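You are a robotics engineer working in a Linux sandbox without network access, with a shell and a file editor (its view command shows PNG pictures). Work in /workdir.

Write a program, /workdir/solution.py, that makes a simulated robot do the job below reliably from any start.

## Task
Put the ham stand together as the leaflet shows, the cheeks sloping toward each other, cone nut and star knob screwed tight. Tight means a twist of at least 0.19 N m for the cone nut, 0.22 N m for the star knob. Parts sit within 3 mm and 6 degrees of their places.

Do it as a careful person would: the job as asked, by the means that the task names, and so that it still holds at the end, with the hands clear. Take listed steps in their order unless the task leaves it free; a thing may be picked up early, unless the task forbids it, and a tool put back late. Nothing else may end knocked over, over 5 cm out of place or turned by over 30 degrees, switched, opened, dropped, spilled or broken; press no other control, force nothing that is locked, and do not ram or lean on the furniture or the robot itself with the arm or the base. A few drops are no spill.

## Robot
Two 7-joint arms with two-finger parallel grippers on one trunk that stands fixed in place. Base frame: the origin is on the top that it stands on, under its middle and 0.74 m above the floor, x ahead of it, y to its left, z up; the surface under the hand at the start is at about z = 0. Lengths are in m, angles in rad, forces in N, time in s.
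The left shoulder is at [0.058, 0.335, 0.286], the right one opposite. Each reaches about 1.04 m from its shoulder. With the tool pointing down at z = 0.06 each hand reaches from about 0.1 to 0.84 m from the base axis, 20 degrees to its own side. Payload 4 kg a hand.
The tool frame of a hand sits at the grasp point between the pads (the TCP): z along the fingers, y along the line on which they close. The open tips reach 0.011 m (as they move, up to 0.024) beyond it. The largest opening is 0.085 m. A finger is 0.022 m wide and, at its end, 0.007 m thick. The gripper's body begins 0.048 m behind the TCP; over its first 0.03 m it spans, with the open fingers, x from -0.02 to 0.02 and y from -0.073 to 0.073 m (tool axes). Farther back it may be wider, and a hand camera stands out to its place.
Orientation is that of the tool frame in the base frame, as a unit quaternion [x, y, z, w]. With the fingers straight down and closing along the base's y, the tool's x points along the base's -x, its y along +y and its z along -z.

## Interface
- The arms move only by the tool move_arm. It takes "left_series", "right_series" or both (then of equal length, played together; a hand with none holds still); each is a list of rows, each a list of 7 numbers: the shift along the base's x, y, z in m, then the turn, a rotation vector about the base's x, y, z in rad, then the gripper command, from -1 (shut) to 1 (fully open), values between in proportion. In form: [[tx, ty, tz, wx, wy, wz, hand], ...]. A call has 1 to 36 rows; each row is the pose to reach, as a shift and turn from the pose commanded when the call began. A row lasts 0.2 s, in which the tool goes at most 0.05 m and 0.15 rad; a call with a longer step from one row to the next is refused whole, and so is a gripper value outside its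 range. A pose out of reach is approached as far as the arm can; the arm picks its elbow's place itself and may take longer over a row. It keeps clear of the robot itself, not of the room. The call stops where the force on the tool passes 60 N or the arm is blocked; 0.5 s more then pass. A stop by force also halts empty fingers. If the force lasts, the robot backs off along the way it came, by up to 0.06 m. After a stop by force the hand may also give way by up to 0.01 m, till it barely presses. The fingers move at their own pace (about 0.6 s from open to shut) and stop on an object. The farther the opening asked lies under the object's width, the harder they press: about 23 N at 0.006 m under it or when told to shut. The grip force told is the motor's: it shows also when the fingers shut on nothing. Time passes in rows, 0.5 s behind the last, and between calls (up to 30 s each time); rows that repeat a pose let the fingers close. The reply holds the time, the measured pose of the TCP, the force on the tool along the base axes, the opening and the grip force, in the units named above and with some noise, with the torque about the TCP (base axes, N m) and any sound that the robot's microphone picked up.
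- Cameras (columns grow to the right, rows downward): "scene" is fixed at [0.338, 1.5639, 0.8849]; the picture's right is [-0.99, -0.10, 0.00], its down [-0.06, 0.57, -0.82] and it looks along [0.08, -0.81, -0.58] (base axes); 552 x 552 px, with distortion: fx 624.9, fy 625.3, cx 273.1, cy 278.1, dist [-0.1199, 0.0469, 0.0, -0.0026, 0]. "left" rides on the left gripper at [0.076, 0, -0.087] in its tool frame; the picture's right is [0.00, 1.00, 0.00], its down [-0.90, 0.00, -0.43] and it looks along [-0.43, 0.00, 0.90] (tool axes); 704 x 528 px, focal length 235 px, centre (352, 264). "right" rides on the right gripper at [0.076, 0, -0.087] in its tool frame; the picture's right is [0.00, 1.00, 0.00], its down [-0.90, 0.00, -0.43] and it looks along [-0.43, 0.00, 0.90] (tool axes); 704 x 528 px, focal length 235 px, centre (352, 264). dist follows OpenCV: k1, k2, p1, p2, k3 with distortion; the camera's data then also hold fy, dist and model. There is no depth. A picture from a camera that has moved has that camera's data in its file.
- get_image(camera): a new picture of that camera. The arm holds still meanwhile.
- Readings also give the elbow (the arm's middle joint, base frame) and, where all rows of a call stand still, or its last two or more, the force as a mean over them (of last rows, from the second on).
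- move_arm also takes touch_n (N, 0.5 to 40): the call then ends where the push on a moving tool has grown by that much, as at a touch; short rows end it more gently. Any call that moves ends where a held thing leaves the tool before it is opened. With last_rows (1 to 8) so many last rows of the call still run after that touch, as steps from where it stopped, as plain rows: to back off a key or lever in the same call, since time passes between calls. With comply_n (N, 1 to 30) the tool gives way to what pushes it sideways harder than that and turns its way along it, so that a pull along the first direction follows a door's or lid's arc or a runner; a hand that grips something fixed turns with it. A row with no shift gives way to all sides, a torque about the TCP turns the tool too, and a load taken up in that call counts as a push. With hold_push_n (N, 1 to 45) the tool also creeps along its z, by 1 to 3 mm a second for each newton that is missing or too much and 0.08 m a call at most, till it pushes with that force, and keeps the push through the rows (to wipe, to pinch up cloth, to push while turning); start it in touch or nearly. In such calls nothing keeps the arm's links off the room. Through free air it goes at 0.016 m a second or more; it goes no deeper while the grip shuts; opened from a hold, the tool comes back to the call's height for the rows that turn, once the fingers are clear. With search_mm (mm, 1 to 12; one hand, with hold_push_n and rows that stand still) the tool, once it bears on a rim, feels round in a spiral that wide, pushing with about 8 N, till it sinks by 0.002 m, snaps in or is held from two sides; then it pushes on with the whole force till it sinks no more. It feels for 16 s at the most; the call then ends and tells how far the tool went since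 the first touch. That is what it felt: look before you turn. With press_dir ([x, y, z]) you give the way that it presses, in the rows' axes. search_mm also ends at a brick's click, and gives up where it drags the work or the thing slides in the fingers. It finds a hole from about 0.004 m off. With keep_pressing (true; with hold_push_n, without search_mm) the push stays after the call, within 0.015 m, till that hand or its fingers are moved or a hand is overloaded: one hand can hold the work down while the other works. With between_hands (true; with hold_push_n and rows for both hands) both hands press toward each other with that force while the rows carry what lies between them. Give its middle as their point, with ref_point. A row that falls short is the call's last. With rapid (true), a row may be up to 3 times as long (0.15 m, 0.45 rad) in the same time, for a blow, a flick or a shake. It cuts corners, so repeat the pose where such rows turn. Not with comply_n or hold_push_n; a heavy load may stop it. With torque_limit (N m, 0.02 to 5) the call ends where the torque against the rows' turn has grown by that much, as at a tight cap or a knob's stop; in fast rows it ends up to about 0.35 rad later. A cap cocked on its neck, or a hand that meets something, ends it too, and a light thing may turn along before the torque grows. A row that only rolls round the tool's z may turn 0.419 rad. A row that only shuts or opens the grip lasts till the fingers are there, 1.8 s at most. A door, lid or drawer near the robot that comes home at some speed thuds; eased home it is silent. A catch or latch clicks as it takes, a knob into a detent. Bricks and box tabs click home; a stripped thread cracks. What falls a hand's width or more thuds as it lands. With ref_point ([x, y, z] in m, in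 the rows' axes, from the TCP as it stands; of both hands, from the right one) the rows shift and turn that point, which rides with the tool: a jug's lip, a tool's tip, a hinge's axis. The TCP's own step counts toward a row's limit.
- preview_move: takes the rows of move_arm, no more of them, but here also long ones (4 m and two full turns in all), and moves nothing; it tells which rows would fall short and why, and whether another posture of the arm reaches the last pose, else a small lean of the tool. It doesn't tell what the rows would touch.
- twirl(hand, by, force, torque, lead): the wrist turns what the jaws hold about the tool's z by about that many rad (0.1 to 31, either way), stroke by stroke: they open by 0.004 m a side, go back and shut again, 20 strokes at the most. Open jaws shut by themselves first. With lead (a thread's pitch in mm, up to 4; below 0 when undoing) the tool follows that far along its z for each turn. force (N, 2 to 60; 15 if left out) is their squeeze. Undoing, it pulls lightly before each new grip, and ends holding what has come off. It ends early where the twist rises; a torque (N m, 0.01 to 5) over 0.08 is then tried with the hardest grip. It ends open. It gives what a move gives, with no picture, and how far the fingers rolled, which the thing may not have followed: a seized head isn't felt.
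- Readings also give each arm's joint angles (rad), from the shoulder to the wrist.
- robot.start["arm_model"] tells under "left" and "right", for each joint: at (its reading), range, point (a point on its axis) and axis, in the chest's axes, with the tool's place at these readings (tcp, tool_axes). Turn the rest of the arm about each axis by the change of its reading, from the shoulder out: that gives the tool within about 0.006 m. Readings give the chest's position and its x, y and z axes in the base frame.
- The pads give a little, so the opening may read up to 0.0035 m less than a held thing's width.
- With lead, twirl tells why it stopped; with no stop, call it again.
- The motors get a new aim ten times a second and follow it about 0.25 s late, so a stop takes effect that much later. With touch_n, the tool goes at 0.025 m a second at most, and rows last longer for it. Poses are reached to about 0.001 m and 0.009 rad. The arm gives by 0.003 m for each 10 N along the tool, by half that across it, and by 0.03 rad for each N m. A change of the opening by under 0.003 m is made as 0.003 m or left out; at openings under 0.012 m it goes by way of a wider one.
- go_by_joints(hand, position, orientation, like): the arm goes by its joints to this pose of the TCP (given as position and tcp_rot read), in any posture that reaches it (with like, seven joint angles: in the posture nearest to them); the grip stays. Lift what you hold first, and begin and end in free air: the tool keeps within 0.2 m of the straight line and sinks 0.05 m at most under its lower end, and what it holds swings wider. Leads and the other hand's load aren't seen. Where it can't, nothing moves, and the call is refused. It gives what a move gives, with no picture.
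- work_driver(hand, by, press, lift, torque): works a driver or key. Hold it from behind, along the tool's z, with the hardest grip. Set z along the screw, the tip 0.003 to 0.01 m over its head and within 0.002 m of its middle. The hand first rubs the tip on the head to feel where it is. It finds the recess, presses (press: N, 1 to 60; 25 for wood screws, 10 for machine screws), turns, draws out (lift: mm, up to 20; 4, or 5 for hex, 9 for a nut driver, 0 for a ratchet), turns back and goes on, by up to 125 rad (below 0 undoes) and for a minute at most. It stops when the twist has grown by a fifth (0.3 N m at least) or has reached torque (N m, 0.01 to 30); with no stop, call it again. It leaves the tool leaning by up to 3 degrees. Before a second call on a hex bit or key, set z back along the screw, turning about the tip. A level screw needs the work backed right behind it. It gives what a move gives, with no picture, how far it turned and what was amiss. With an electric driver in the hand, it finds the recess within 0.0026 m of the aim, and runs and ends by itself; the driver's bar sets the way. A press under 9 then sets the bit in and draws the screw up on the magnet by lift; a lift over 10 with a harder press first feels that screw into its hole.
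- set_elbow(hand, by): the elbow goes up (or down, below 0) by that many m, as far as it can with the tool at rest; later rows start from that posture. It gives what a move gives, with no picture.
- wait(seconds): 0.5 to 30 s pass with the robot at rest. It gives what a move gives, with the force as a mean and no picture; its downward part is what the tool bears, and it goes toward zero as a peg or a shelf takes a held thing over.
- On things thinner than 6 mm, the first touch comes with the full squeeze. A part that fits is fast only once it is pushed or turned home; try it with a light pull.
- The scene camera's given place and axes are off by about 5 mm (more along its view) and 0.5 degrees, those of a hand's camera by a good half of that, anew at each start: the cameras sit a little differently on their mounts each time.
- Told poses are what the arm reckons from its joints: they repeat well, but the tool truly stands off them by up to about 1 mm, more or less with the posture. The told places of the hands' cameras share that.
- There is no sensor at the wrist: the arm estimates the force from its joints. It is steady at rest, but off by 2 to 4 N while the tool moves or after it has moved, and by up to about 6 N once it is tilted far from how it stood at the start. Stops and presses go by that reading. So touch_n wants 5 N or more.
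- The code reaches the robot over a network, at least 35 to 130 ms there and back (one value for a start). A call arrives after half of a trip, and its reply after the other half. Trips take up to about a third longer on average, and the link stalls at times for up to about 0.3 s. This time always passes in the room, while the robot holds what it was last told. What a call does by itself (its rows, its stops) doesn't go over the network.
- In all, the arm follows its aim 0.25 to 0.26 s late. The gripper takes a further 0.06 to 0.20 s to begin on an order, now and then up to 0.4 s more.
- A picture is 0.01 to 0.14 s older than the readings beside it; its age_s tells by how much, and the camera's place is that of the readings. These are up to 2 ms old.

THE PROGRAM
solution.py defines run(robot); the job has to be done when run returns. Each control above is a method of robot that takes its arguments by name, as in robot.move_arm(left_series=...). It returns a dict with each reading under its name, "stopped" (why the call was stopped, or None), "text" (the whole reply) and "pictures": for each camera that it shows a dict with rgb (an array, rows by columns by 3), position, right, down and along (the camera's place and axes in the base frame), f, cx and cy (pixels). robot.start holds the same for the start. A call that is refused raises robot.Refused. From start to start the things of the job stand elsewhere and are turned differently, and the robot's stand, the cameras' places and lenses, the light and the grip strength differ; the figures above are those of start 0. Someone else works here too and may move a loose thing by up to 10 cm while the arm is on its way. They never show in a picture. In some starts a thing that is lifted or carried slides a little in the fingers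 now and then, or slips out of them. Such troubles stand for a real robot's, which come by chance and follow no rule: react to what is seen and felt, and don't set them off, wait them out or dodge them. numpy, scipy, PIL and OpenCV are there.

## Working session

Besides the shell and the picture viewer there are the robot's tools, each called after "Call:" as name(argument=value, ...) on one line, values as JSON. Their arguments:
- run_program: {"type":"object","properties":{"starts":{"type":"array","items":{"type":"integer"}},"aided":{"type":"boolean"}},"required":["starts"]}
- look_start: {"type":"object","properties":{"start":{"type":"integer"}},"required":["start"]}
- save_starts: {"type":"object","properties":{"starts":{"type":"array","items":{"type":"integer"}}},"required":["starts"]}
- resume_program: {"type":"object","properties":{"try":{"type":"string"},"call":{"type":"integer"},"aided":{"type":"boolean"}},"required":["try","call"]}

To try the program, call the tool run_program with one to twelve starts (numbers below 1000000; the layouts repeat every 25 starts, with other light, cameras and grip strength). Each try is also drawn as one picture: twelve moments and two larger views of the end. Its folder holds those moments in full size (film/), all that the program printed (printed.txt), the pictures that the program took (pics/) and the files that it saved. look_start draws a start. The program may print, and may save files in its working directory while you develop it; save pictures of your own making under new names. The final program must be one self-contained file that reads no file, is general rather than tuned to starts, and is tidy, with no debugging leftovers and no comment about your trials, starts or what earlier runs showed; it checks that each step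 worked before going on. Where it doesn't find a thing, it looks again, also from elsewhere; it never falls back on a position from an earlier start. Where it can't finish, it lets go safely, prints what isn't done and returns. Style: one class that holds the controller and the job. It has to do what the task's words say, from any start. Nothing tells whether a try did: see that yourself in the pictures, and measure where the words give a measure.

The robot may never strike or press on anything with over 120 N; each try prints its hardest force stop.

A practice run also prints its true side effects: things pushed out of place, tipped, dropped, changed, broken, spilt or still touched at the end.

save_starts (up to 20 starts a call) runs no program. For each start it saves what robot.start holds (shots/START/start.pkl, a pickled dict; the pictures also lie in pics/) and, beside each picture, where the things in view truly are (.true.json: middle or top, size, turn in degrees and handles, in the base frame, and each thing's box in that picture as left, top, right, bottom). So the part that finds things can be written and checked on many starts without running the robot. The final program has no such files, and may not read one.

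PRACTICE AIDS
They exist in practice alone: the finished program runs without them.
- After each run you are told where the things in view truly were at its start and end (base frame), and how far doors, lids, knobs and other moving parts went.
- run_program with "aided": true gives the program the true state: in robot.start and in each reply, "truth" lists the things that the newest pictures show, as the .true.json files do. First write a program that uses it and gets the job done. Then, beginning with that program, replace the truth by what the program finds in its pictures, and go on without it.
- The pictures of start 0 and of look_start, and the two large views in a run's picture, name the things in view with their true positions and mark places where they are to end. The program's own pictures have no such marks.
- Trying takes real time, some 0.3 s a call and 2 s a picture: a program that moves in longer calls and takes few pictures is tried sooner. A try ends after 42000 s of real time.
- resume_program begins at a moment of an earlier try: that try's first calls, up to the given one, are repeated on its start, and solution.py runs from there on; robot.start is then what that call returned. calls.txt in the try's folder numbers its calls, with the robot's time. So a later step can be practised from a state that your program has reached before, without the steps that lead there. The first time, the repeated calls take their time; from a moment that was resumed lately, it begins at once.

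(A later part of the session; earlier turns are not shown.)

```bash
cd /workdir && awk '/===== star/{p=1} p' runs/025_start134/log.txt | grep -v -E "^    (regain|seek).*BAD" | cut -c1-215 | head -130
```

```text
===== star knob call 509 t 1152.6
   locate star knob 509
    regain star knob merit 0.71 moved [1.7 -0.5 -0.5] 0.0deg err [0.4 -0.7 -0.5] tilt 0/0 dyaw 0 #120 0.7s
    track star knob 0.63/1 moved [0.2 0.0 0.5] [ 0.   0.  -0.8] err [0.6 -0.7 -0.0] tilt 0/0 dyaw 0 #121
   inspect star knob False False [-269.2 258.0 -194.8] 0.0deg
   plan star knob right cost 0.34 direct True grip [2.7 0.0 29.1] z[-0.26  0.   -0.97] w0.041 lean 15 0.1s
    track star knob 0.41/13 moved [1.4 -1.2 0.0] [-0.  -0.   0.3] err [2.0 -1.9 -0.0] tilt 0/0 dyaw 0 #122
    inhand star knob merit 0.31 moved [1.3 -0.8 -0.8] 0.5deg err [1.4 -1.5 0.7] tilt 1/2 dyaw 0 #123 0.4s
    inhand star knob merit 0.30 moved [-0.6 0.5 1.4] 1.0deg err [-1.5 -1.6 0.4] tilt 1/2 dyaw 0 #124 0.4s
star knob: the star knob can't be made out in the fingers; trying again
!! TROUBLE 540 RuntimeError: the star knob can't be made out in the fingers
    inhand star knob merit 0.41 moved [7.0 2.6 -4.6] 2.8deg err [3.2 3.0 7.3] tilt 3/2 dyaw 0 <<<BAD #125 0.4s
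   set_down 542
    inhand star knob merit 0.37 moved [1.2 0.2 -1.7] 0.4deg err [3.2 4.4 9.3] tilt 0/4 dyaw 0 <<<BAD #126 0.6s
   review 548
   locate star knob 552
    regain star knob merit 0.68 moved [-3.5 -5.5 -10.6] 1.0deg err [0.7 -0.5 -0.4] tilt 1/0 dyaw 0 #127 0.8s
    seek star knob v2 r0.12 merit 0.68 err [0.6 -0.5 -0.2] tilt 0/0 dyaw 0 #128 0.5s
    regain star knob merit 0.69 moved [-3.5 -5.6 -10.5] 1.0deg err [0.7 -0.6 -0.3] tilt 1/0 dyaw 0 #129 0.3s
    seek star knob v2 r0.12 tumbled merit 0.67 err [0.8 -0.8 -0.4] tilt 2/0 dyaw 0 #130 0.5s
    track star knob 0.44/13 moved [0.5 0.8 0.4] [0.  1.1 2.9] err [1.4 0.3 0.0] tilt 0/0 dyaw 0 #131
   inspect star knob False False [-203.4 -109.0 -194.8] 0.0deg
   plan star knob right cost 0.34 direct True grip [2.7 0.0 29.1] z[-0.26  0.   -0.97] w0.041 lean 15 0.1s
    track star knob 0.45/13 moved [-0.2 0.5 -0.0] [ 0.  -0.   0.7] err [1.3 0.8 -0.0] tilt 0/0 dyaw 0 #132
    inhand star knob merit 0.37 moved [1.2 0.7 -2.0] 0.3deg err [1.0 1.2 2.0] tilt 1/0 dyaw 0 #133 0.5s
    inhand star knob merit 0.43 moved [3.0 1.1 -3.4] 0.2deg err [2.6 1.5 5.9] tilt 0/1 dyaw 0 #134 0.5s
    track arm 0.91/1 moved [1.0 -0.6 -0.9] [-0.3 -0.3 -0. ] err [0.7 -1.5 -1.2] tilt 0/3 dyaw -1 #135
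    inhand star knob merit 0.41 moved [0.0 -0.1 0.2] 0.4deg err [2.7 2.3 6.1] tilt 1/1 dyaw 0 #136 0.5s
    lower True [6.0 -2.8 17.9] F[0.1 0.8 0.7]
    lower True [0.5 0.0 18.1] F[-0.1  0.1  0.8]
    lower True [-0.6 -1.2 17.9] F[-1.3 -0.7  0.6]
    lower True [-0.5 -0.3 18.0] F[-0.1 -0.5  0.6]
    lower True [1.0 0.4 18.1] F[-0.9 -0.1 -0.2]
    lower True [1.1 -0.6 18.1] F[-0.7 -0.6  0. ]
    lower True [-0.2 -1.0 18.0] F[ 0.3 -0.3  0.7]
    lower True [0.1 1.4 18.0] F[-0.5 -0.1  1.4]
    lower True [1.5 1.0 17.9] F[ 1.3  0.3 -1.3]
    lower True [-0.4 -1.0 18.0] F[-0.6  0.9 -0.1]
    lower True [1.0 2.1 15.7] F[0.3 0.4 0.4]
    inhand star knob merit 0.40 moved [0.2 -0.4 0.3] 0.5deg err [2.5 2.3 5.6] tilt 1/0 dyaw 0 #137 0.5s
star knob: the star knob did not go in; trying again
!! TROUBLE 615 RuntimeError: the star knob did not go in
    inhand star knob merit 0.41 moved [-0.3 0.2 -0.2] 0.4deg err [2.9 1.9 6.3] tilt 0/0 dyaw 0 #138 0.5s
   set_down 617
  [618] move_arm {} [548.3 -418.5 173.8] F [0.9, -0.7, -0.3] T [0.08, 0.03, -0.08] w 0.0416 29.1 stopped in row 8 (right hand): the held thing left the tool; the commanded pose is now the measured one
   review 620
   locate star knob 624
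    seek star knob v2 r0.12 merit 0.36 err [-0.7 -2.0 -1.3] tilt 90/102 dyaw 0 #140 0.6s
    seek star knob v3 r0.19 merit 0.35 err [-1.5 -1.3 -1.5] tilt 90/102 dyaw 0 #144 1.1s
    seek star knob v3 r0.19 tumbled merit 0.44 err [-0.8 0.4 -2.9] tilt 102/102 dyaw 0 #146 0.9s
    seek star knob v5 r0.26 merit 0.38 err [-1.5 -1.7 -1.6] tilt 90/102 dyaw 0 #148 1.7s
    seek star knob v5 r0.26 tumbled merit 0.42 err [-0.2 -0.5 -0.6] tilt 93/102 dyaw 0 #150 1.7s
    seek star knob v6 r0.33 merit 0.35 err [-1.1 -1.4 -2.0] tilt 90/102 dyaw 0 #152 1.8s
    seek star knob v6 r0.33 tumbled merit 0.42 err [-0.7 -0.6 -1.1] tilt 91/102 dyaw 0 #154 1.8s
    seek star knob v8 r0.40 merit 0.36 err [-1.1 -1.5 -1.9] tilt 90/102 dyaw 0 #156 3.0s
    seek star knob v8 r0.40 tumbled merit 0.49 err [0.2 -0.6 -1.0] tilt 103/102 dyaw 0 #158 2.4s
    track star knob 0.62/13 moved [0.1 -0.2 -0.1] [-0.1  0.   0.6] err [0.4 -0.9 -1.1] tilt 103/102 dyaw 0 #159
   inspect star knob False False [-172.3 -118.7 -186.2] 102.9deg
   locate star knob 665
    regain star knob merit 0.43 moved [-0.7 0.4 -0.4] 0.0deg err [-0.3 -0.5 -1.6] tilt 103/102 dyaw 0 #160 0.8s
    seek star knob v2 r0.12 merit 0.42 err [-0.7 -1.6 -1.8] tilt 90/102 dyaw 0 #161 0.6s
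    regain star knob merit 0.43 moved [-0.7 0.4 -0.7] 0.2deg err [-0.2 -0.5 -1.8] tilt 103/102 dyaw 0 #162 0.4s
    seek star knob v2 r0.12 tumbled merit 0.41 err [-1.2 -1.0 -2.0] tilt 91/102 dyaw 0 #163 0.6s
    track star knob 0.51/13 moved [0.0 -0.0 -0.0] [-0.  0.  0.] err [-0.3 -0.5 -1.6] tilt 103/102 dyaw 0 #164
   inspect star knob False False [-173.0 -118.3 -186.7] 102.9deg
   plan star knob right cost 2.50 direct True grip [10.4 0.0 19.0] z[-1.  0. -0.] w0.041 lean 15 0.1s
    track star knob 0.60/13 moved [0.3 -0.3 0.8] [-0.1  0.   0.6] err [0.1 -0.8 -0.7] tilt 103/102 dyaw 0 #165
    inhand star knob merit 0.46 moved [-0.4 -0.3 0.4] 1.0deg err [0.5 0.0 -1.0] tilt 103/100 dyaw 0 #166 0.5s
    inhand star knob merit 0.38 moved [-1.2 1.6 -3.0] 4.3deg err [0.7 -1.8 -0.5] tilt 4/6 dyaw 0 #167 0.4s
    track arm 0.41/13 moved [-0.5 -2.8 -0.7] [0.  0.  1.4] err [-55.8 -3.3 -34.8] tilt 0/9 dyaw 18 <<<BAD #168
    inhand star knob merit 0.39 moved [0.4 -0.1 -0.4] 1.7deg err [1.0 -1.8 -0.7] tilt 2/2 dyaw 0 #169 0.5s
    track arm 0.42/13 moved [3.8 -0.3 0.2] [ 0.   0.1 -1.9] err [-51.0 -8.5 -36.6] tilt 0/5 dyaw 15 <<<BAD #170
    inhand star knob merit 0.35 moved [0.5 0.0 -0.0] 1.2deg err [0.4 -2.0 -0.5] tilt 1/2 dyaw 0 #171 0.8s
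    track arm 0.42/13 moved [5.3 1.6 0.5] [-0.  -0.   0.3] err [-49.7 -5.9 -36.1] tilt 0/4 dyaw 16 <<<BAD #172
    inhand star knob merit 0.38 moved [-0.3 -0.3 0.1] 1.2deg err [0.4 -1.3 -0.3] tilt 1/2 dyaw 0 #173 0.5s
    lower True [7.1 -2.4 30.4] F[ 0.   0.1 -1.4]
    lower True [-0.5 -0.5 29.6] F[ 1.9 -0.1  0.6]
    lower True [-0.0 0.8 29.6] F[ 0.2 -1.6 -0.6]
    lower True [0.9 0.4 29.6] F[ 1.1 -0.5 -0.3]
    lower True [-0.2 -0.7 29.8] F[ 3.1 -1.5  0.3]
    lower True [0.6 1.3 30.0] F[ 1.4 -1.1 -0.3]
    lower True [0.1 -0.6 30.0] F[ 1.2 -1.6 -0.7]
    lower True [0.0 -2.0 30.0] F[ 0.7 -1.8  0.8]
    lower True [-0.9 1.5 29.6] F[ 2.  -0.2  0.1]
    lower True [-1.1 -1.5 29.9] F[ 1.7  0.1 -0.9]
    lower True [1.4 0.2 29.8] F[ 1.1 -1.4 -1.4]
    lower True [-0.9 0.0 29.8] F[ 2.6 -1.1 -0.2]
    lower True [-0.5 2.1 29.8] F[ 1.5 -0.8 -1.3]
    lower True [-0.9 -0.6 30.0] F[ 1.9 -2.7 -0.5]
    lower True [-0.5 2.0 29.7] F[ 2.  -2.  -1.7]
    lower True [1.9 -0.8 30.5] F[ 1.  -0.5 -0.5]
    lower True [1.4 2.4 29.6] F[ 1.7 -1.  -0.5]
    lower True [1.1 -0.8 29.8] F[ 1.6 -0.4 -1. ]
    lower True [1.3 0.9 29.7] F[ 0.4 -1.2 -0.8]
    lower True [-1.3 0.6 29.9] F[ 0.9 -0.9 -2.5]
    lower True [0.7 2.2 29.9] F[ 0.9 -0.7 -0.8]
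    lower True [-0.8 -2.2 29.9] F[1.5 0.1 0.1]
    lower True [0.8 -1.7 29.8] F[ 1.9 -1.6 -2.2]
    lower True [0.2 0.1 29.8] F[ 3.9 -1.6 -1.2]
    lower True [2.2 0.9 30.5] F[ 0.6  0.2 -1.2]
star knob: the star knob doesn't go in; trying again
!! TROUBLE 781 RuntimeError: the star knob doesn't go in
    inhand star knob merit 0.40 moved [0.1 -0.1 -0.1] 1.0deg err [1.1 -1.3 -1.2] tilt 1/3 dyaw 0 #174 0.4s
   set_down 783
  [790] move_arm {} [499.7 -518.6 60.1] F [-0.5, 0.4, 3.6] T [-0.47, 0.08, 0.08] w 0.0421 28.7 stops so far: 1, the hardest at 60 N | stopped in row 3 (right hand): the force on the tool passed its limit at 60 N (th
  [790] travel FAILED right [ 0.4994 -0.5188  0.0534] z[ 0.258  0.446 -0.857] yaw 59.77 [-0.562, 0.796, 0.272, 1.744, -0.902, 0.986, 2.478] slack 1.45
   review 793
   locate arm 797
    seek arm v6 r0.33 merit 0.59 err [-0.9 0.4 -0.5] tilt 90/89 dyaw -1 #188 2.6s
    seek arm v8 r0.40 merit 0.72 err [0.6 -0.2 -1.2] tilt 90/89 dyaw -1 #192 3.6s
    track arm 0.69/1 moved [0.1 0.0 -0.1] [0.2 0.2 0. ] err [0.6 -0.2 -1.3] tilt 89/89 dyaw -1 #193
   inspect arm False False [-156.1 -239.3 -167.1] 89.6deg
===== arm call 841 t 1715.1
   locate arm 841
    regain arm merit 0.85 moved [-0.2 -0.3 0.4] 0.3deg err [0.4 -0.5 -0.9] tilt 90/89 dyaw -1 #194 0.8s
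    track arm 0.77/1 moved [-0.1 0.1 -1.1] [-0.8 -0.9 -0.1] err [0.4 -0.4 -2.0] tilt 90/89 dyaw -1 #195
   inspect arm False False [-156.4 -239.5 -167.8] 90.0deg
   plan arm right cost 14.53 direct False grip [25.0 -12.0 9.2] z[ 0.  1. -0.] w0.019 lean 0 1.4s
    track arm 0.89/1 moved [0.0 -0.1 -0.0] [-0.  -0.  -0.2] err [0.4 -0.5 -2.0] tilt 90/89 dyaw -1 #196
    inhand arm merit 0.92 moved [-0.0 0.8 0.2] 2.3deg err [-1.0 -1.6 -1.4] tilt 90/89 dyaw 1 #197 0.6s
   set_down 859
    inhand arm merit 0.91 moved [-0.1 -0.1 0.1] 0.3deg err [-0.6 -0.7 -1.7] tilt 90/90 dyaw 0 #198 0.5s
   locate arm 865
    regain arm merit 0.82 moved [1.6 1.8 1.3] 1.0deg err [0.3 -0.8 -0.4] tilt 90/90 dyaw -0 #199 0.8s
    track arm 0.70/1 moved [0.3 0.5 -1.6] [-0.3 -0.4 -0.4] err [0.7 -0.4 -2.0] tilt 90/90 dyaw -1 #200
   inspect arm False False [-109.1 -120.5 -167.8] 90.0deg
   plan arm right cost 1.89 direct True grip [-5.0 -14.3 9.0] z[0. 1. 0.] w0.018000000000000002 lean 0 0.0s
    track arm 0.88/1 moved [-0.7 -0.5 -0.0] [-0.   0.   0.4] err [-0.1 -0.8 -2.0] tilt 90/90 dyaw -0 #201
    inhand arm merit 0.84 moved [0.7 1.3 0.1] 2.0deg err [0.3 -1.1 -1.0] tilt 91/90 dyaw -0 #202 0.4s
    inhand arm merit 0.71 moved [-0.2 0.4 -0.8] 1.1deg err [1.3 0.6 -1.7] tilt 1/1 dyaw 0 #203 0.6s
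```

View /workdir/runs/025_start134/film.png

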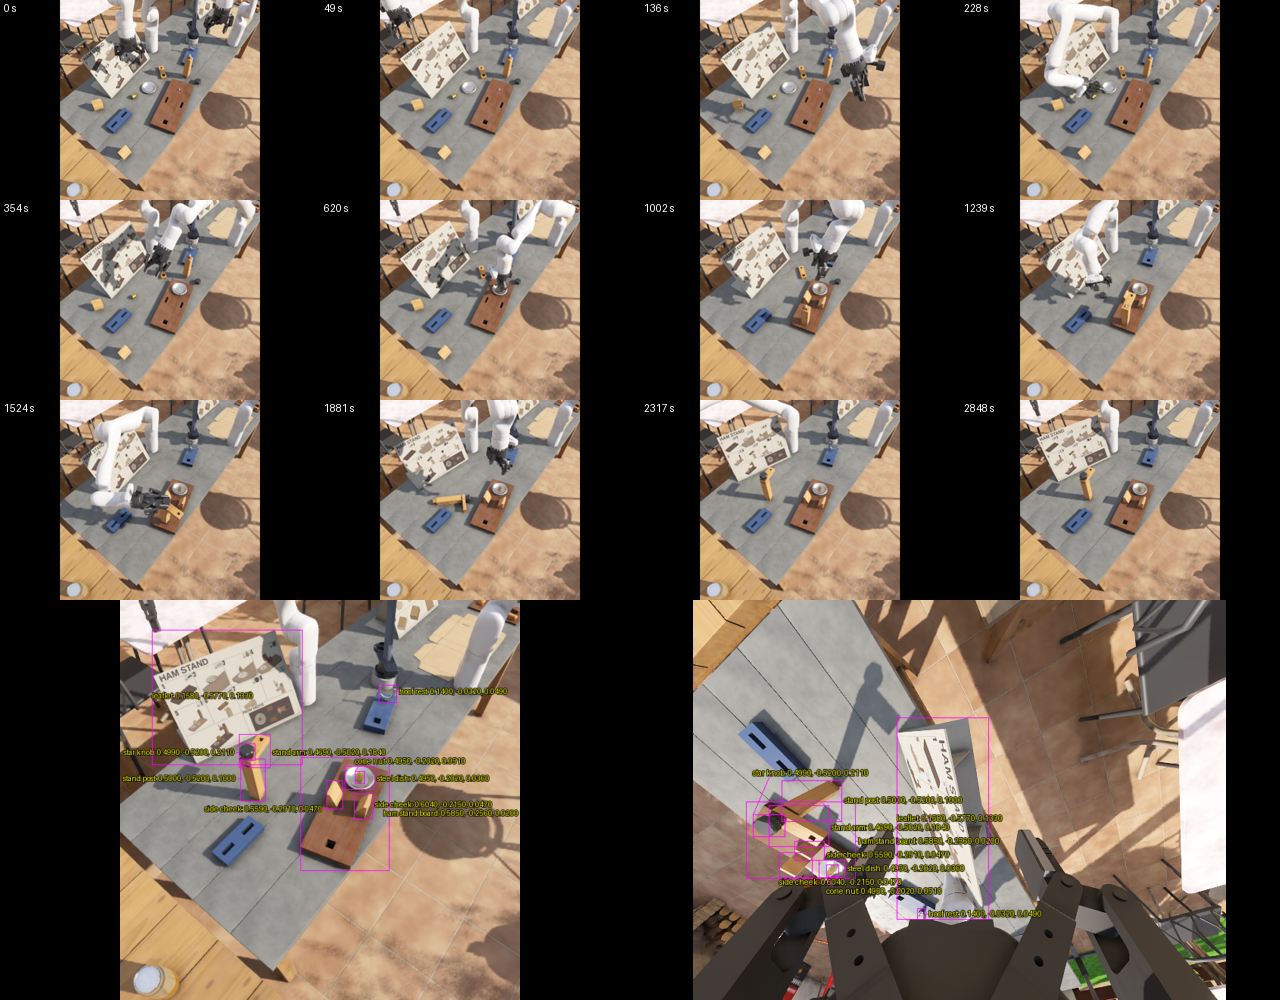

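```bash
cd /workdir; wc -l dev/src/*.py; cat dev/build.sh; ls runs | tail -30
```

```text
  118 dev/src/a_geometry.py
  171 dev/src/b_parts.py
  156 dev/src/c_vision.py
  187 dev/src/c_visionb.py
  154 dev/src/d_motion.py
  202 dev/src/e_control.py
  246 dev/src/f_finding.py
  119 dev/src/g_planning.py
  302 dev/src/h_job.py
 1655 total
#!/bin/bash
# build.sh [extra dev files...] : concatenates the sources (and dev add-ons) into solution.py
cd /workdir; cat dev/src/*.py "$@" > solution.py; python3 -c "import ast;ast.parse(open('/workdir/solution.py').read())" && wc -l solution.py
018_start4
019_start104
019_start113
019_start121
020_start100
020_start104
020_start113
020_start121
021_start113
022_start113
023_start113
024_start107
024_start111
024_start115
024_start122
024_start124
024_start125
024_start129
024_start146
025_start126
025_start127
025_start128
025_start131
025_start133
025_start134
025_start135
025_start136
025_start139
025_start145
025_start171
```

```bash
cd /workdir; cat dev/src/a_geometry.py dev/src/b_parts.py
```

```text
import contextlib
import functools
import itertools
import re
from types import SimpleNamespace as Record

import cv2
import numpy as np
from scipy import ndimage
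from scipy.spatial import ConvexHull
from scipy.spatial.transform import Rotation, Slerp

X, Y, Z = np.eye(3)
MM = 0.001


# ---------------------------------------------------------------- poses

def pose(position=(0, 0, 0), turn=(0, 0, 0)):
    """A 4 x 4 pose from a position and a rotation vector; both may be stacks."""
    position, turn = np.broadcast_arrays(np.asarray(position, float), np.asarray(turn, float))
    result = np.zeros(position.shape[:-1] + (4, 4))
    axes = Rotation.from_rotvec(turn.reshape(-1, 3).copy()).as_matrix()
    result[..., :3, :3] = axes.reshape(position.shape + (3,))
    result[..., :3, 3] = position
    result[..., 3, 3] = 1
    return result


def spin(angle, axis=Z):
    return pose(turn=np.multiply.outer(angle, axis))


def inverse(frame):
    return np.linalg.inv(frame)


def carry(frame, points):
    """Points given in a frame (or a stack of frames), in that frame's parent."""
    return points @ np.swapaxes(frame[..., :3, :3], -1, -2) + frame[..., None, :3, 3]


def turn_between(first, second):
    """The rotation vector, in parent axes, that takes one pose's axes to another's."""
    return Rotation.from_matrix(second[..., :3, :3] @ np.swapaxes(first[..., :3, :3], -1, -2)).as_rotvec()


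def dot(first, second):
    return np.einsum("...i,...i->...", first, second)


def length(vectors):
    return np.sqrt(dot(vectors, vectors))


def unit(vectors):
    return vectors / np.maximum(length(vectors), 1e-12)[..., None]


def apart(first, second):
    """How far two poses lie apart, in m; a turn counts as the way that it takes a point 0.2 m off."""
    return np.maximum(length(first[..., :3, 3] - second[..., :3, 3]), 0.2 * length(turn_between(first, second)))


def heading(vectors):
    return np.arctan2(vectors[..., 1], vectors[..., 0])


# ---------------------------------------------------------------- shapes (sizes in mm)

def box(x, y, z):
    """The corners of a box; each side is a width about zero or a (low, high) pair."""
    sides = [side if np.ndim(side) else (-side / 2, side / 2) for side in (x, y, z)]
    return np.array(list(itertools.product(*sides)), float)


def ring(radius, z, count=24, x=0.0):
    angles = np.arange(count) * 2 * np.pi / count
    return np.column_stack([x + radius * np.cos(angles), radius * np.sin(angles), np.full(count, z)])


def lathe(*profile, count=24, x=0.0):
    return np.vstack([ring(radius, z, count, x) for radius, z in profile])


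def ball(radius):
    return lathe(*[(radius * np.cos(tilt), radius * np.sin(tilt)) for tilt in (-1.2, -0.4, 0.4, 1.2)], count=8)


def window(x, y, z, wide, deep):
    return np.array([[x + i * wide / 2, y + j * deep / 2, z] for i, j in ((1, 1), (-1, 1), (-1, -1), (1, -1))])


def hulls(solids):
    """Convex solids as their corners and the planes that bound them."""
    return Record(solids=[corners * MM for corners in solids],
                  planes=[np.unique(ConvexHull(corners * MM).equations.round(7), axis=0) for corners in solids])


def shape(solids, marks=()):
    """Convex solids, and closed outlines that run anticlockwise on their faces, with a table of their edges."""
    edges = []
    for index, corners in enumerate(solids):
        hull = ConvexHull(corners * MM)
        found = {}
        for facet, beside in enumerate(hull.neighbors):
            for corner, other in enumerate(beside):
                normals = hull.equations[[facet, other], :3]
                if normals[0] @ normals[1] < 0.9999:
                    found[tuple(sorted(np.delete(hull.simplices[facet], corner)))] = normals
        for ends, normals in sorted(found.items()):
            edges.append((hull.points[list(ends)], normals, normals[0] @ normals[1] < 0.77, index))
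    for outline in marks:
        normal = unit(np.cross(outline[1] - outline[0], outline[2] - outline[1]))
        for ends in zip(outline * MM, np.roll(outline, -1, axis=0) * MM):
            edges.append((ends, (normal, normal), True, 0))
    ends, normals, sharp, owner = map(np.array, zip(*edges))
    return Record(ends=ends, normals=normals, sharp=sharp, owner=owner, **vars(hulls(solids)))


# ---------------------------------------------------------------- the things (sizes in mm)

def fingertip(opening):
    """How far the fingertips reach beyond the TCP: they swing forward as the jaws close."""
    return 0.011 + 0.057 * (np.sqrt(1 - (opening / 0.114 - 0.103) ** 2) - 0.766)


def grips(point, closing, width, angles, depths, cost=0.0, ahead=-Z, play=18):
    """Grips in a part's frame: the tips pass a point by a depth, coming in at angles about the closing line."""
    found = []
    for angle, depth, side in itertools.product(angles, depths, (1, -1)):
        along = Rotation.from_rotvec(np.radians(angle) * closing).apply(ahead)
        tool = pose(np.array(point) * MM + along * (depth * MM - fingertip(width * MM)))
        tool[:3, :3] = np.column_stack([np.cross(side * closing, along), side * closing, along])
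        found.append(Record(tool=tool, held=tool, width=width * MM, opening=(width + play) * MM,
                            cost=cost + abs(angle) / 60 + (depths[0] - depth) / 8))
    return found


def dish_grips():
    """Pinches on the wall of the dish. One that is steeper than the wall lets the dish swing into line as it rises."""
    def pinch(point, lean, depth, play):
        axes = spin(np.radians(lean), Y)[:3, :3]
        return grips(point, axes[:, 0], 3.5, (0,), (depth,), ahead=-axes[:, 2], play=play)

    found = []
    for point, lean, play, overlap, cost in (((40.5, 0, 7.5), 25, 11.5, 11, 0), ((40, 0, 9.3), 38, 9, 9, 0.3),
                                             ((39.3, 0, 10.5), 50, 7, 7, 0.3)):
        for grip, held in zip(pinch(point, lean, 0, play), pinch((44.7, 0, 15), 50, overlap, play)):
            found.append(Record(**{**vars(grip), "held": held.tool, "cost": cost}))
    return found


def resting(model, down):
    """The pose of a model that lies on the origin with one of its directions pointing down."""
    frame = pose(turn=Rotation.align_vectors([-Z], [unit(np.array(down, float))])[0].as_rotvec())
    corners = carry(frame, np.vstack(model.solids))
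    low, high = corners.min(axis=0), corners.max(axis=0)
    return pose((-(low[0] + high[0]) / 2, -(low[1] + high[1]) / 2, -low[2])) @ frame


def outline_points(model):
    """Points along a model's edges, thinned to about one in 8 mm."""
    points = np.vstack([np.linspace(*ends, int(length(ends[1] - ends[0]) / 0.012) + 2) for ends in model.ends])
    return points[np.unique((points / 0.008).round(), axis=0, return_index=True)[1]]


def kind(name, model, colour, twins=(np.eye(4),), downs=(-Z,), holds=(), hearts=(), tenon=0, bulk=None):
    """A kind of thing. Twins are the poses that it may as well have, downs the sides on which it can lie,
    hearts the points at which it can be taken whichever way it lies."""
    corners = np.vstack(model.solids)
    middle = (corners.min(axis=0) + corners.max(axis=0)) / 2
    return Record(name=name, model=model, colour=colour, middle=middle, radius=length(corners - middle).max(),
                  twins=np.array(twins), round=len(twins) > 12, rests=np.array([resting(model, down) for down in downs]),
                  grips=holds, hearts=np.reshape(hearts, (-1, 3)) * MM, tenon=tenon * MM, bulk=bulk or model,
                  outline=outline_points(model), height=corners[:, 2].max())


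def folds(count):
    return spin(np.arange(count) * 2 * np.pi / count)


def middle_of(kind, place):
    return carry(place, kind.middle[None])[0]


def lowest(kind, place):
    return carry(place, kind.outline)[..., 2].min(axis=-1)


def righted(place, up, point):
    """A pose turned about a point by as little as it takes to bring a direction upright."""
    return pose(point, np.cross(up, Z)) @ pose(-point) @ place


def laid_flat(kind, place):
    """The nearest pose in which a thing lies on the table, or None if it is far from any."""
    ups = (kind.rests[:, None] @ inverse(kind.twins))[..., 2, :3].reshape(-1, 3)
    up = place[:3, :3] @ ups[np.argmax(ups @ place[2, :3])]
    if up[2] < (0.985 if kind.round else 0.995) or abs(lowest(kind, place)) > 0.006:
        return None
    place = righted(place, up, middle_of(kind, place))
    return pose(-lowest(kind, place) * Z) @ place


def misfit(kind, place, seat):
    """How far a thing's middle is shifted from its seat, by what angle it is turned, and the twin that it lies as."""
    turns = turn_between(np.eye(4), inverse(seat @ kind.twins) @ place)
    best = length(turns).argmin()
    return middle_of(kind, place) - middle_of(kind, seat), length(turns[best] * (1, 1, not kind.round)), kind.twins[best]


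def hexagon(radius, z):
    angles = np.radians(np.add.outer(np.arange(6) * 60, (-4, 4))).ravel()
    return np.column_stack([radius * np.cos(angles), radius * np.sin(angles), np.full(12, z)])


def fork():
    """The two bent prongs of the hoof rest, as short straight tubes."""
    bends = np.radians([0, 22.5, 45, 67.5, 90])
    stations = [(27 * np.sin(bend), 57.5 - 27 * np.cos(bend), bend) for bend in bends] + [(27, 78, np.pi / 2)]
    cuts = [carry(pose((0, y, z), (bend - np.pi / 2, 0, 0)), ring(4, 0, 10)) for y, z, bend in stations]
    return [np.vstack(pair) * (1, side, 1) for side in (1, -1) for pair in zip(cuts, cuts[1:])]


def dish_wall():
    """The sloping wall of the dish, as twelve convex pieces."""
    cut = np.array([(29, 0, 0), (46, 0, 13.7), (43.5, 0, 16.2), (28, 0, 3)])
    cuts = carry(spin(np.arange(13) * np.pi / 6), cut)
    return [np.vstack(pair) for pair in zip(cuts, cuts[1:])]


def prism(wide, profile):
    return np.array([(x, y, z) for x in (-wide / 2, wide / 2) for y, z in profile], float)


FAN = (0, 15, -15, 30, -30, 45, -45)
WIDE_FAN = FAN + (60, -60, 90, -90, 120, -120, 135, -135)

KINDS = {each.name: each for each in (
    kind("board", shape([box(350, 150, (4, 28)), lathe((3, 28), (3, 38.5), (2, 40), count=12, x=-105)],
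                        [window(135, 0, 28, 24.5, 24.5), window(-5, 48, 28, 40.6, 12.5),
                         window(-5, -48, 28, 40.6, 12.5)]), "walnut"),
    kind("leaflet", shape([prism(420, [(-96, 0), (-92, 0), (52, 265), (55, 264)])]), "paper",
         bulk=hulls([prism(420, [(-96, 0), (97, 0), (97, 20), (56, 266), (50, 266)])])),
    kind("block", shape([box(190, 80, (0, 26))], [window(-59, 0, 26, 26, 26)]), "blue"),
    kind("holder", shape([box(150, 60, (0, 26))], [window(x, 0, 26, 42, 14) for x in (-40, 40)]), "blue", folds(2)),
    kind("dish", shape([lathe((29, 0), (46, 13.7), (43.5, 16.2), count=32)], [ring(28, 3, 32), ring(3.2, 3, 12)]),
         "steel", folds(24), holds=dish_grips(), bulk=hulls([lathe((29, 0), (29, 3), count=12)] + dish_wall())),
    kind("nut", shape([lathe((13.2, 0), (13.2, 20), count=16), lathe((11.8, 20), (2.4, 40), count=16)],
                      [ring(3.5, 0, 12)[::-1]]), "brass", folds(24), (-Z, X, (20, 0, 10.8)),
         grips((0, 0, 13), Y, 26.5, (0, 20, 35, 45, 52, 135), (6,), play=14)
         + grips((0, 0, 12), Y, 26.5, (60, 75, 90, 105, 120), (8, 5), play=14)
         + grips((0, 0, 20), Z, 40, (0,), (6, 3), 1.5, -X, 12), [(0, 0, 11)]),
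    kind("cheek", shape([prism(52, [(-16, 20), (16, 20), (16, 34), (-7, 78), (-16, 78)]), box(40, (-10, 2), (0.5, 20))]),
         "beech", downs=(-Z, -Y, (0, 44, 23), X, -X),
         holds=grips((0, -4, 45), X, 52, WIDE_FAN, (15, 7))
         + grips((0, 0, 28), Y, 32, FAN + (60, -60, 90, -90), (5, 0), 0.7, play=14),
         hearts=[(0, -4, 45), (0, -9, 62)], tenon=20),
    kind("post", shape([box(36, 36, (22, 172)), box(24, 24, (0, 22)), box(18, 18, (172, 189)),
                        lathe((4, 189), (4, 200), count=12)]), "beech", folds(4), (-Z, X),
         grips((0, 0, 148), Y, 36, WIDE_FAN, (12, 8)) + grips((0, 0, 110), Y, 36, (60, 75, 90, -60, -75, -90), (12,), 0.3),
         [(0, 0, 70), (0, 0, 100), (0, 0, 130), (0, 0, 155)], 22),
    kind("arm", shape([box(106, 36, (0, 18))], [window(x, 0, z, size, size)[::way] for x, size in ((35, 18.6), (-35, 12.6))
                                                for z, way in ((18, 1), (0, -1))]),
         "beech", (np.eye(4), pose(18 * MM * Z, np.pi * X)), (-Z, Y),
         grips((15, 0, 9), Y, 36, FAN, (7, 4, 1.5)) + grips((35, 0, 9), Y, 36, FAN, (7, 4, 1.5), 0.3)
         + grips((-5, 0, 9), Z, 18, (0, 180), (10,), 1, Y), [(-25, 0, 9), (0, 0, 9), (25, 0, 9)]),
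    kind("knob", shape([np.vstack([hexagon(21, 14), hexagon(21, 25), hexagon(18, 28)]), lathe((15, 0), (15, 14))]),
         "black", folds(24), (-Z, Z, Y, (0, 14, -6)),
         grips((0, 0, 19), Y, 41, (0, 15, 30, 45, 60, 90, 120, 135, 150, 180), (12, 8), play=16), [(0, 0, 19)]),
    kind("hoof", shape([box(18, 22, (16, 28)), box(12, 12, (0, 16))] + fork()), "steel", folds(2), (-Z, (1, 0, 0.1)),
         grips((0, 0, 22), X, 18, FAN[:3], (4, 1.5)) + grips((0, 0, 66), Y, 62, WIDE_FAN, (18, 9, 2), 2.5),
         [(0, 0, 22), (0, 0, 32)], 16),
)}

# The steps of the leaflet: a part, its kind, what it goes on, its seat there, how far above that seat it has to pass,
# how high it rests where it misses its seat, and for a screwed part its thread.
STEPS = [Record(name=name, kind=KINDS[sort], parent=parent, seat=pose(np.array(at) * MM, turn * Z), travel=travel * MM,
                rim=rim * MM, mouth=rim * MM * Z + 35 * MM * X * (sort == "arm"), thread=thread)
         for name, sort, parent, at, turn, travel, rim, thread in (
    ("steel dish", "dish", "board", (-105, 0, 28), 0, 12, 12, None),
    ("cone nut", "nut", "board", (-105, 0, 31), 0, 9, 9, Record(pitch=1.0, tight=0.19, firm=0.29)),
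    ("first cheek", "cheek", "board", (-5, -44, 8), 0, 20, 20, None),
    ("second cheek", "cheek", "board", (-5, 44, 8), np.pi, 20, 20, None),
    ("post", "post", "board", (135, 0, 6), 0, 22, 22, None),
    ("arm", "arm", "post", (-35, 0, 172), 0, 28, 17, None),
    ("star knob", "knob", "arm", (35, 0, 18), 0, 10, 10, Record(pitch=1.25, tight=0.22, firm=0.5)),
    ("hoof rest", "hoof", "arm", (-35, 0, 2), 0, 16, 16, None))]
```

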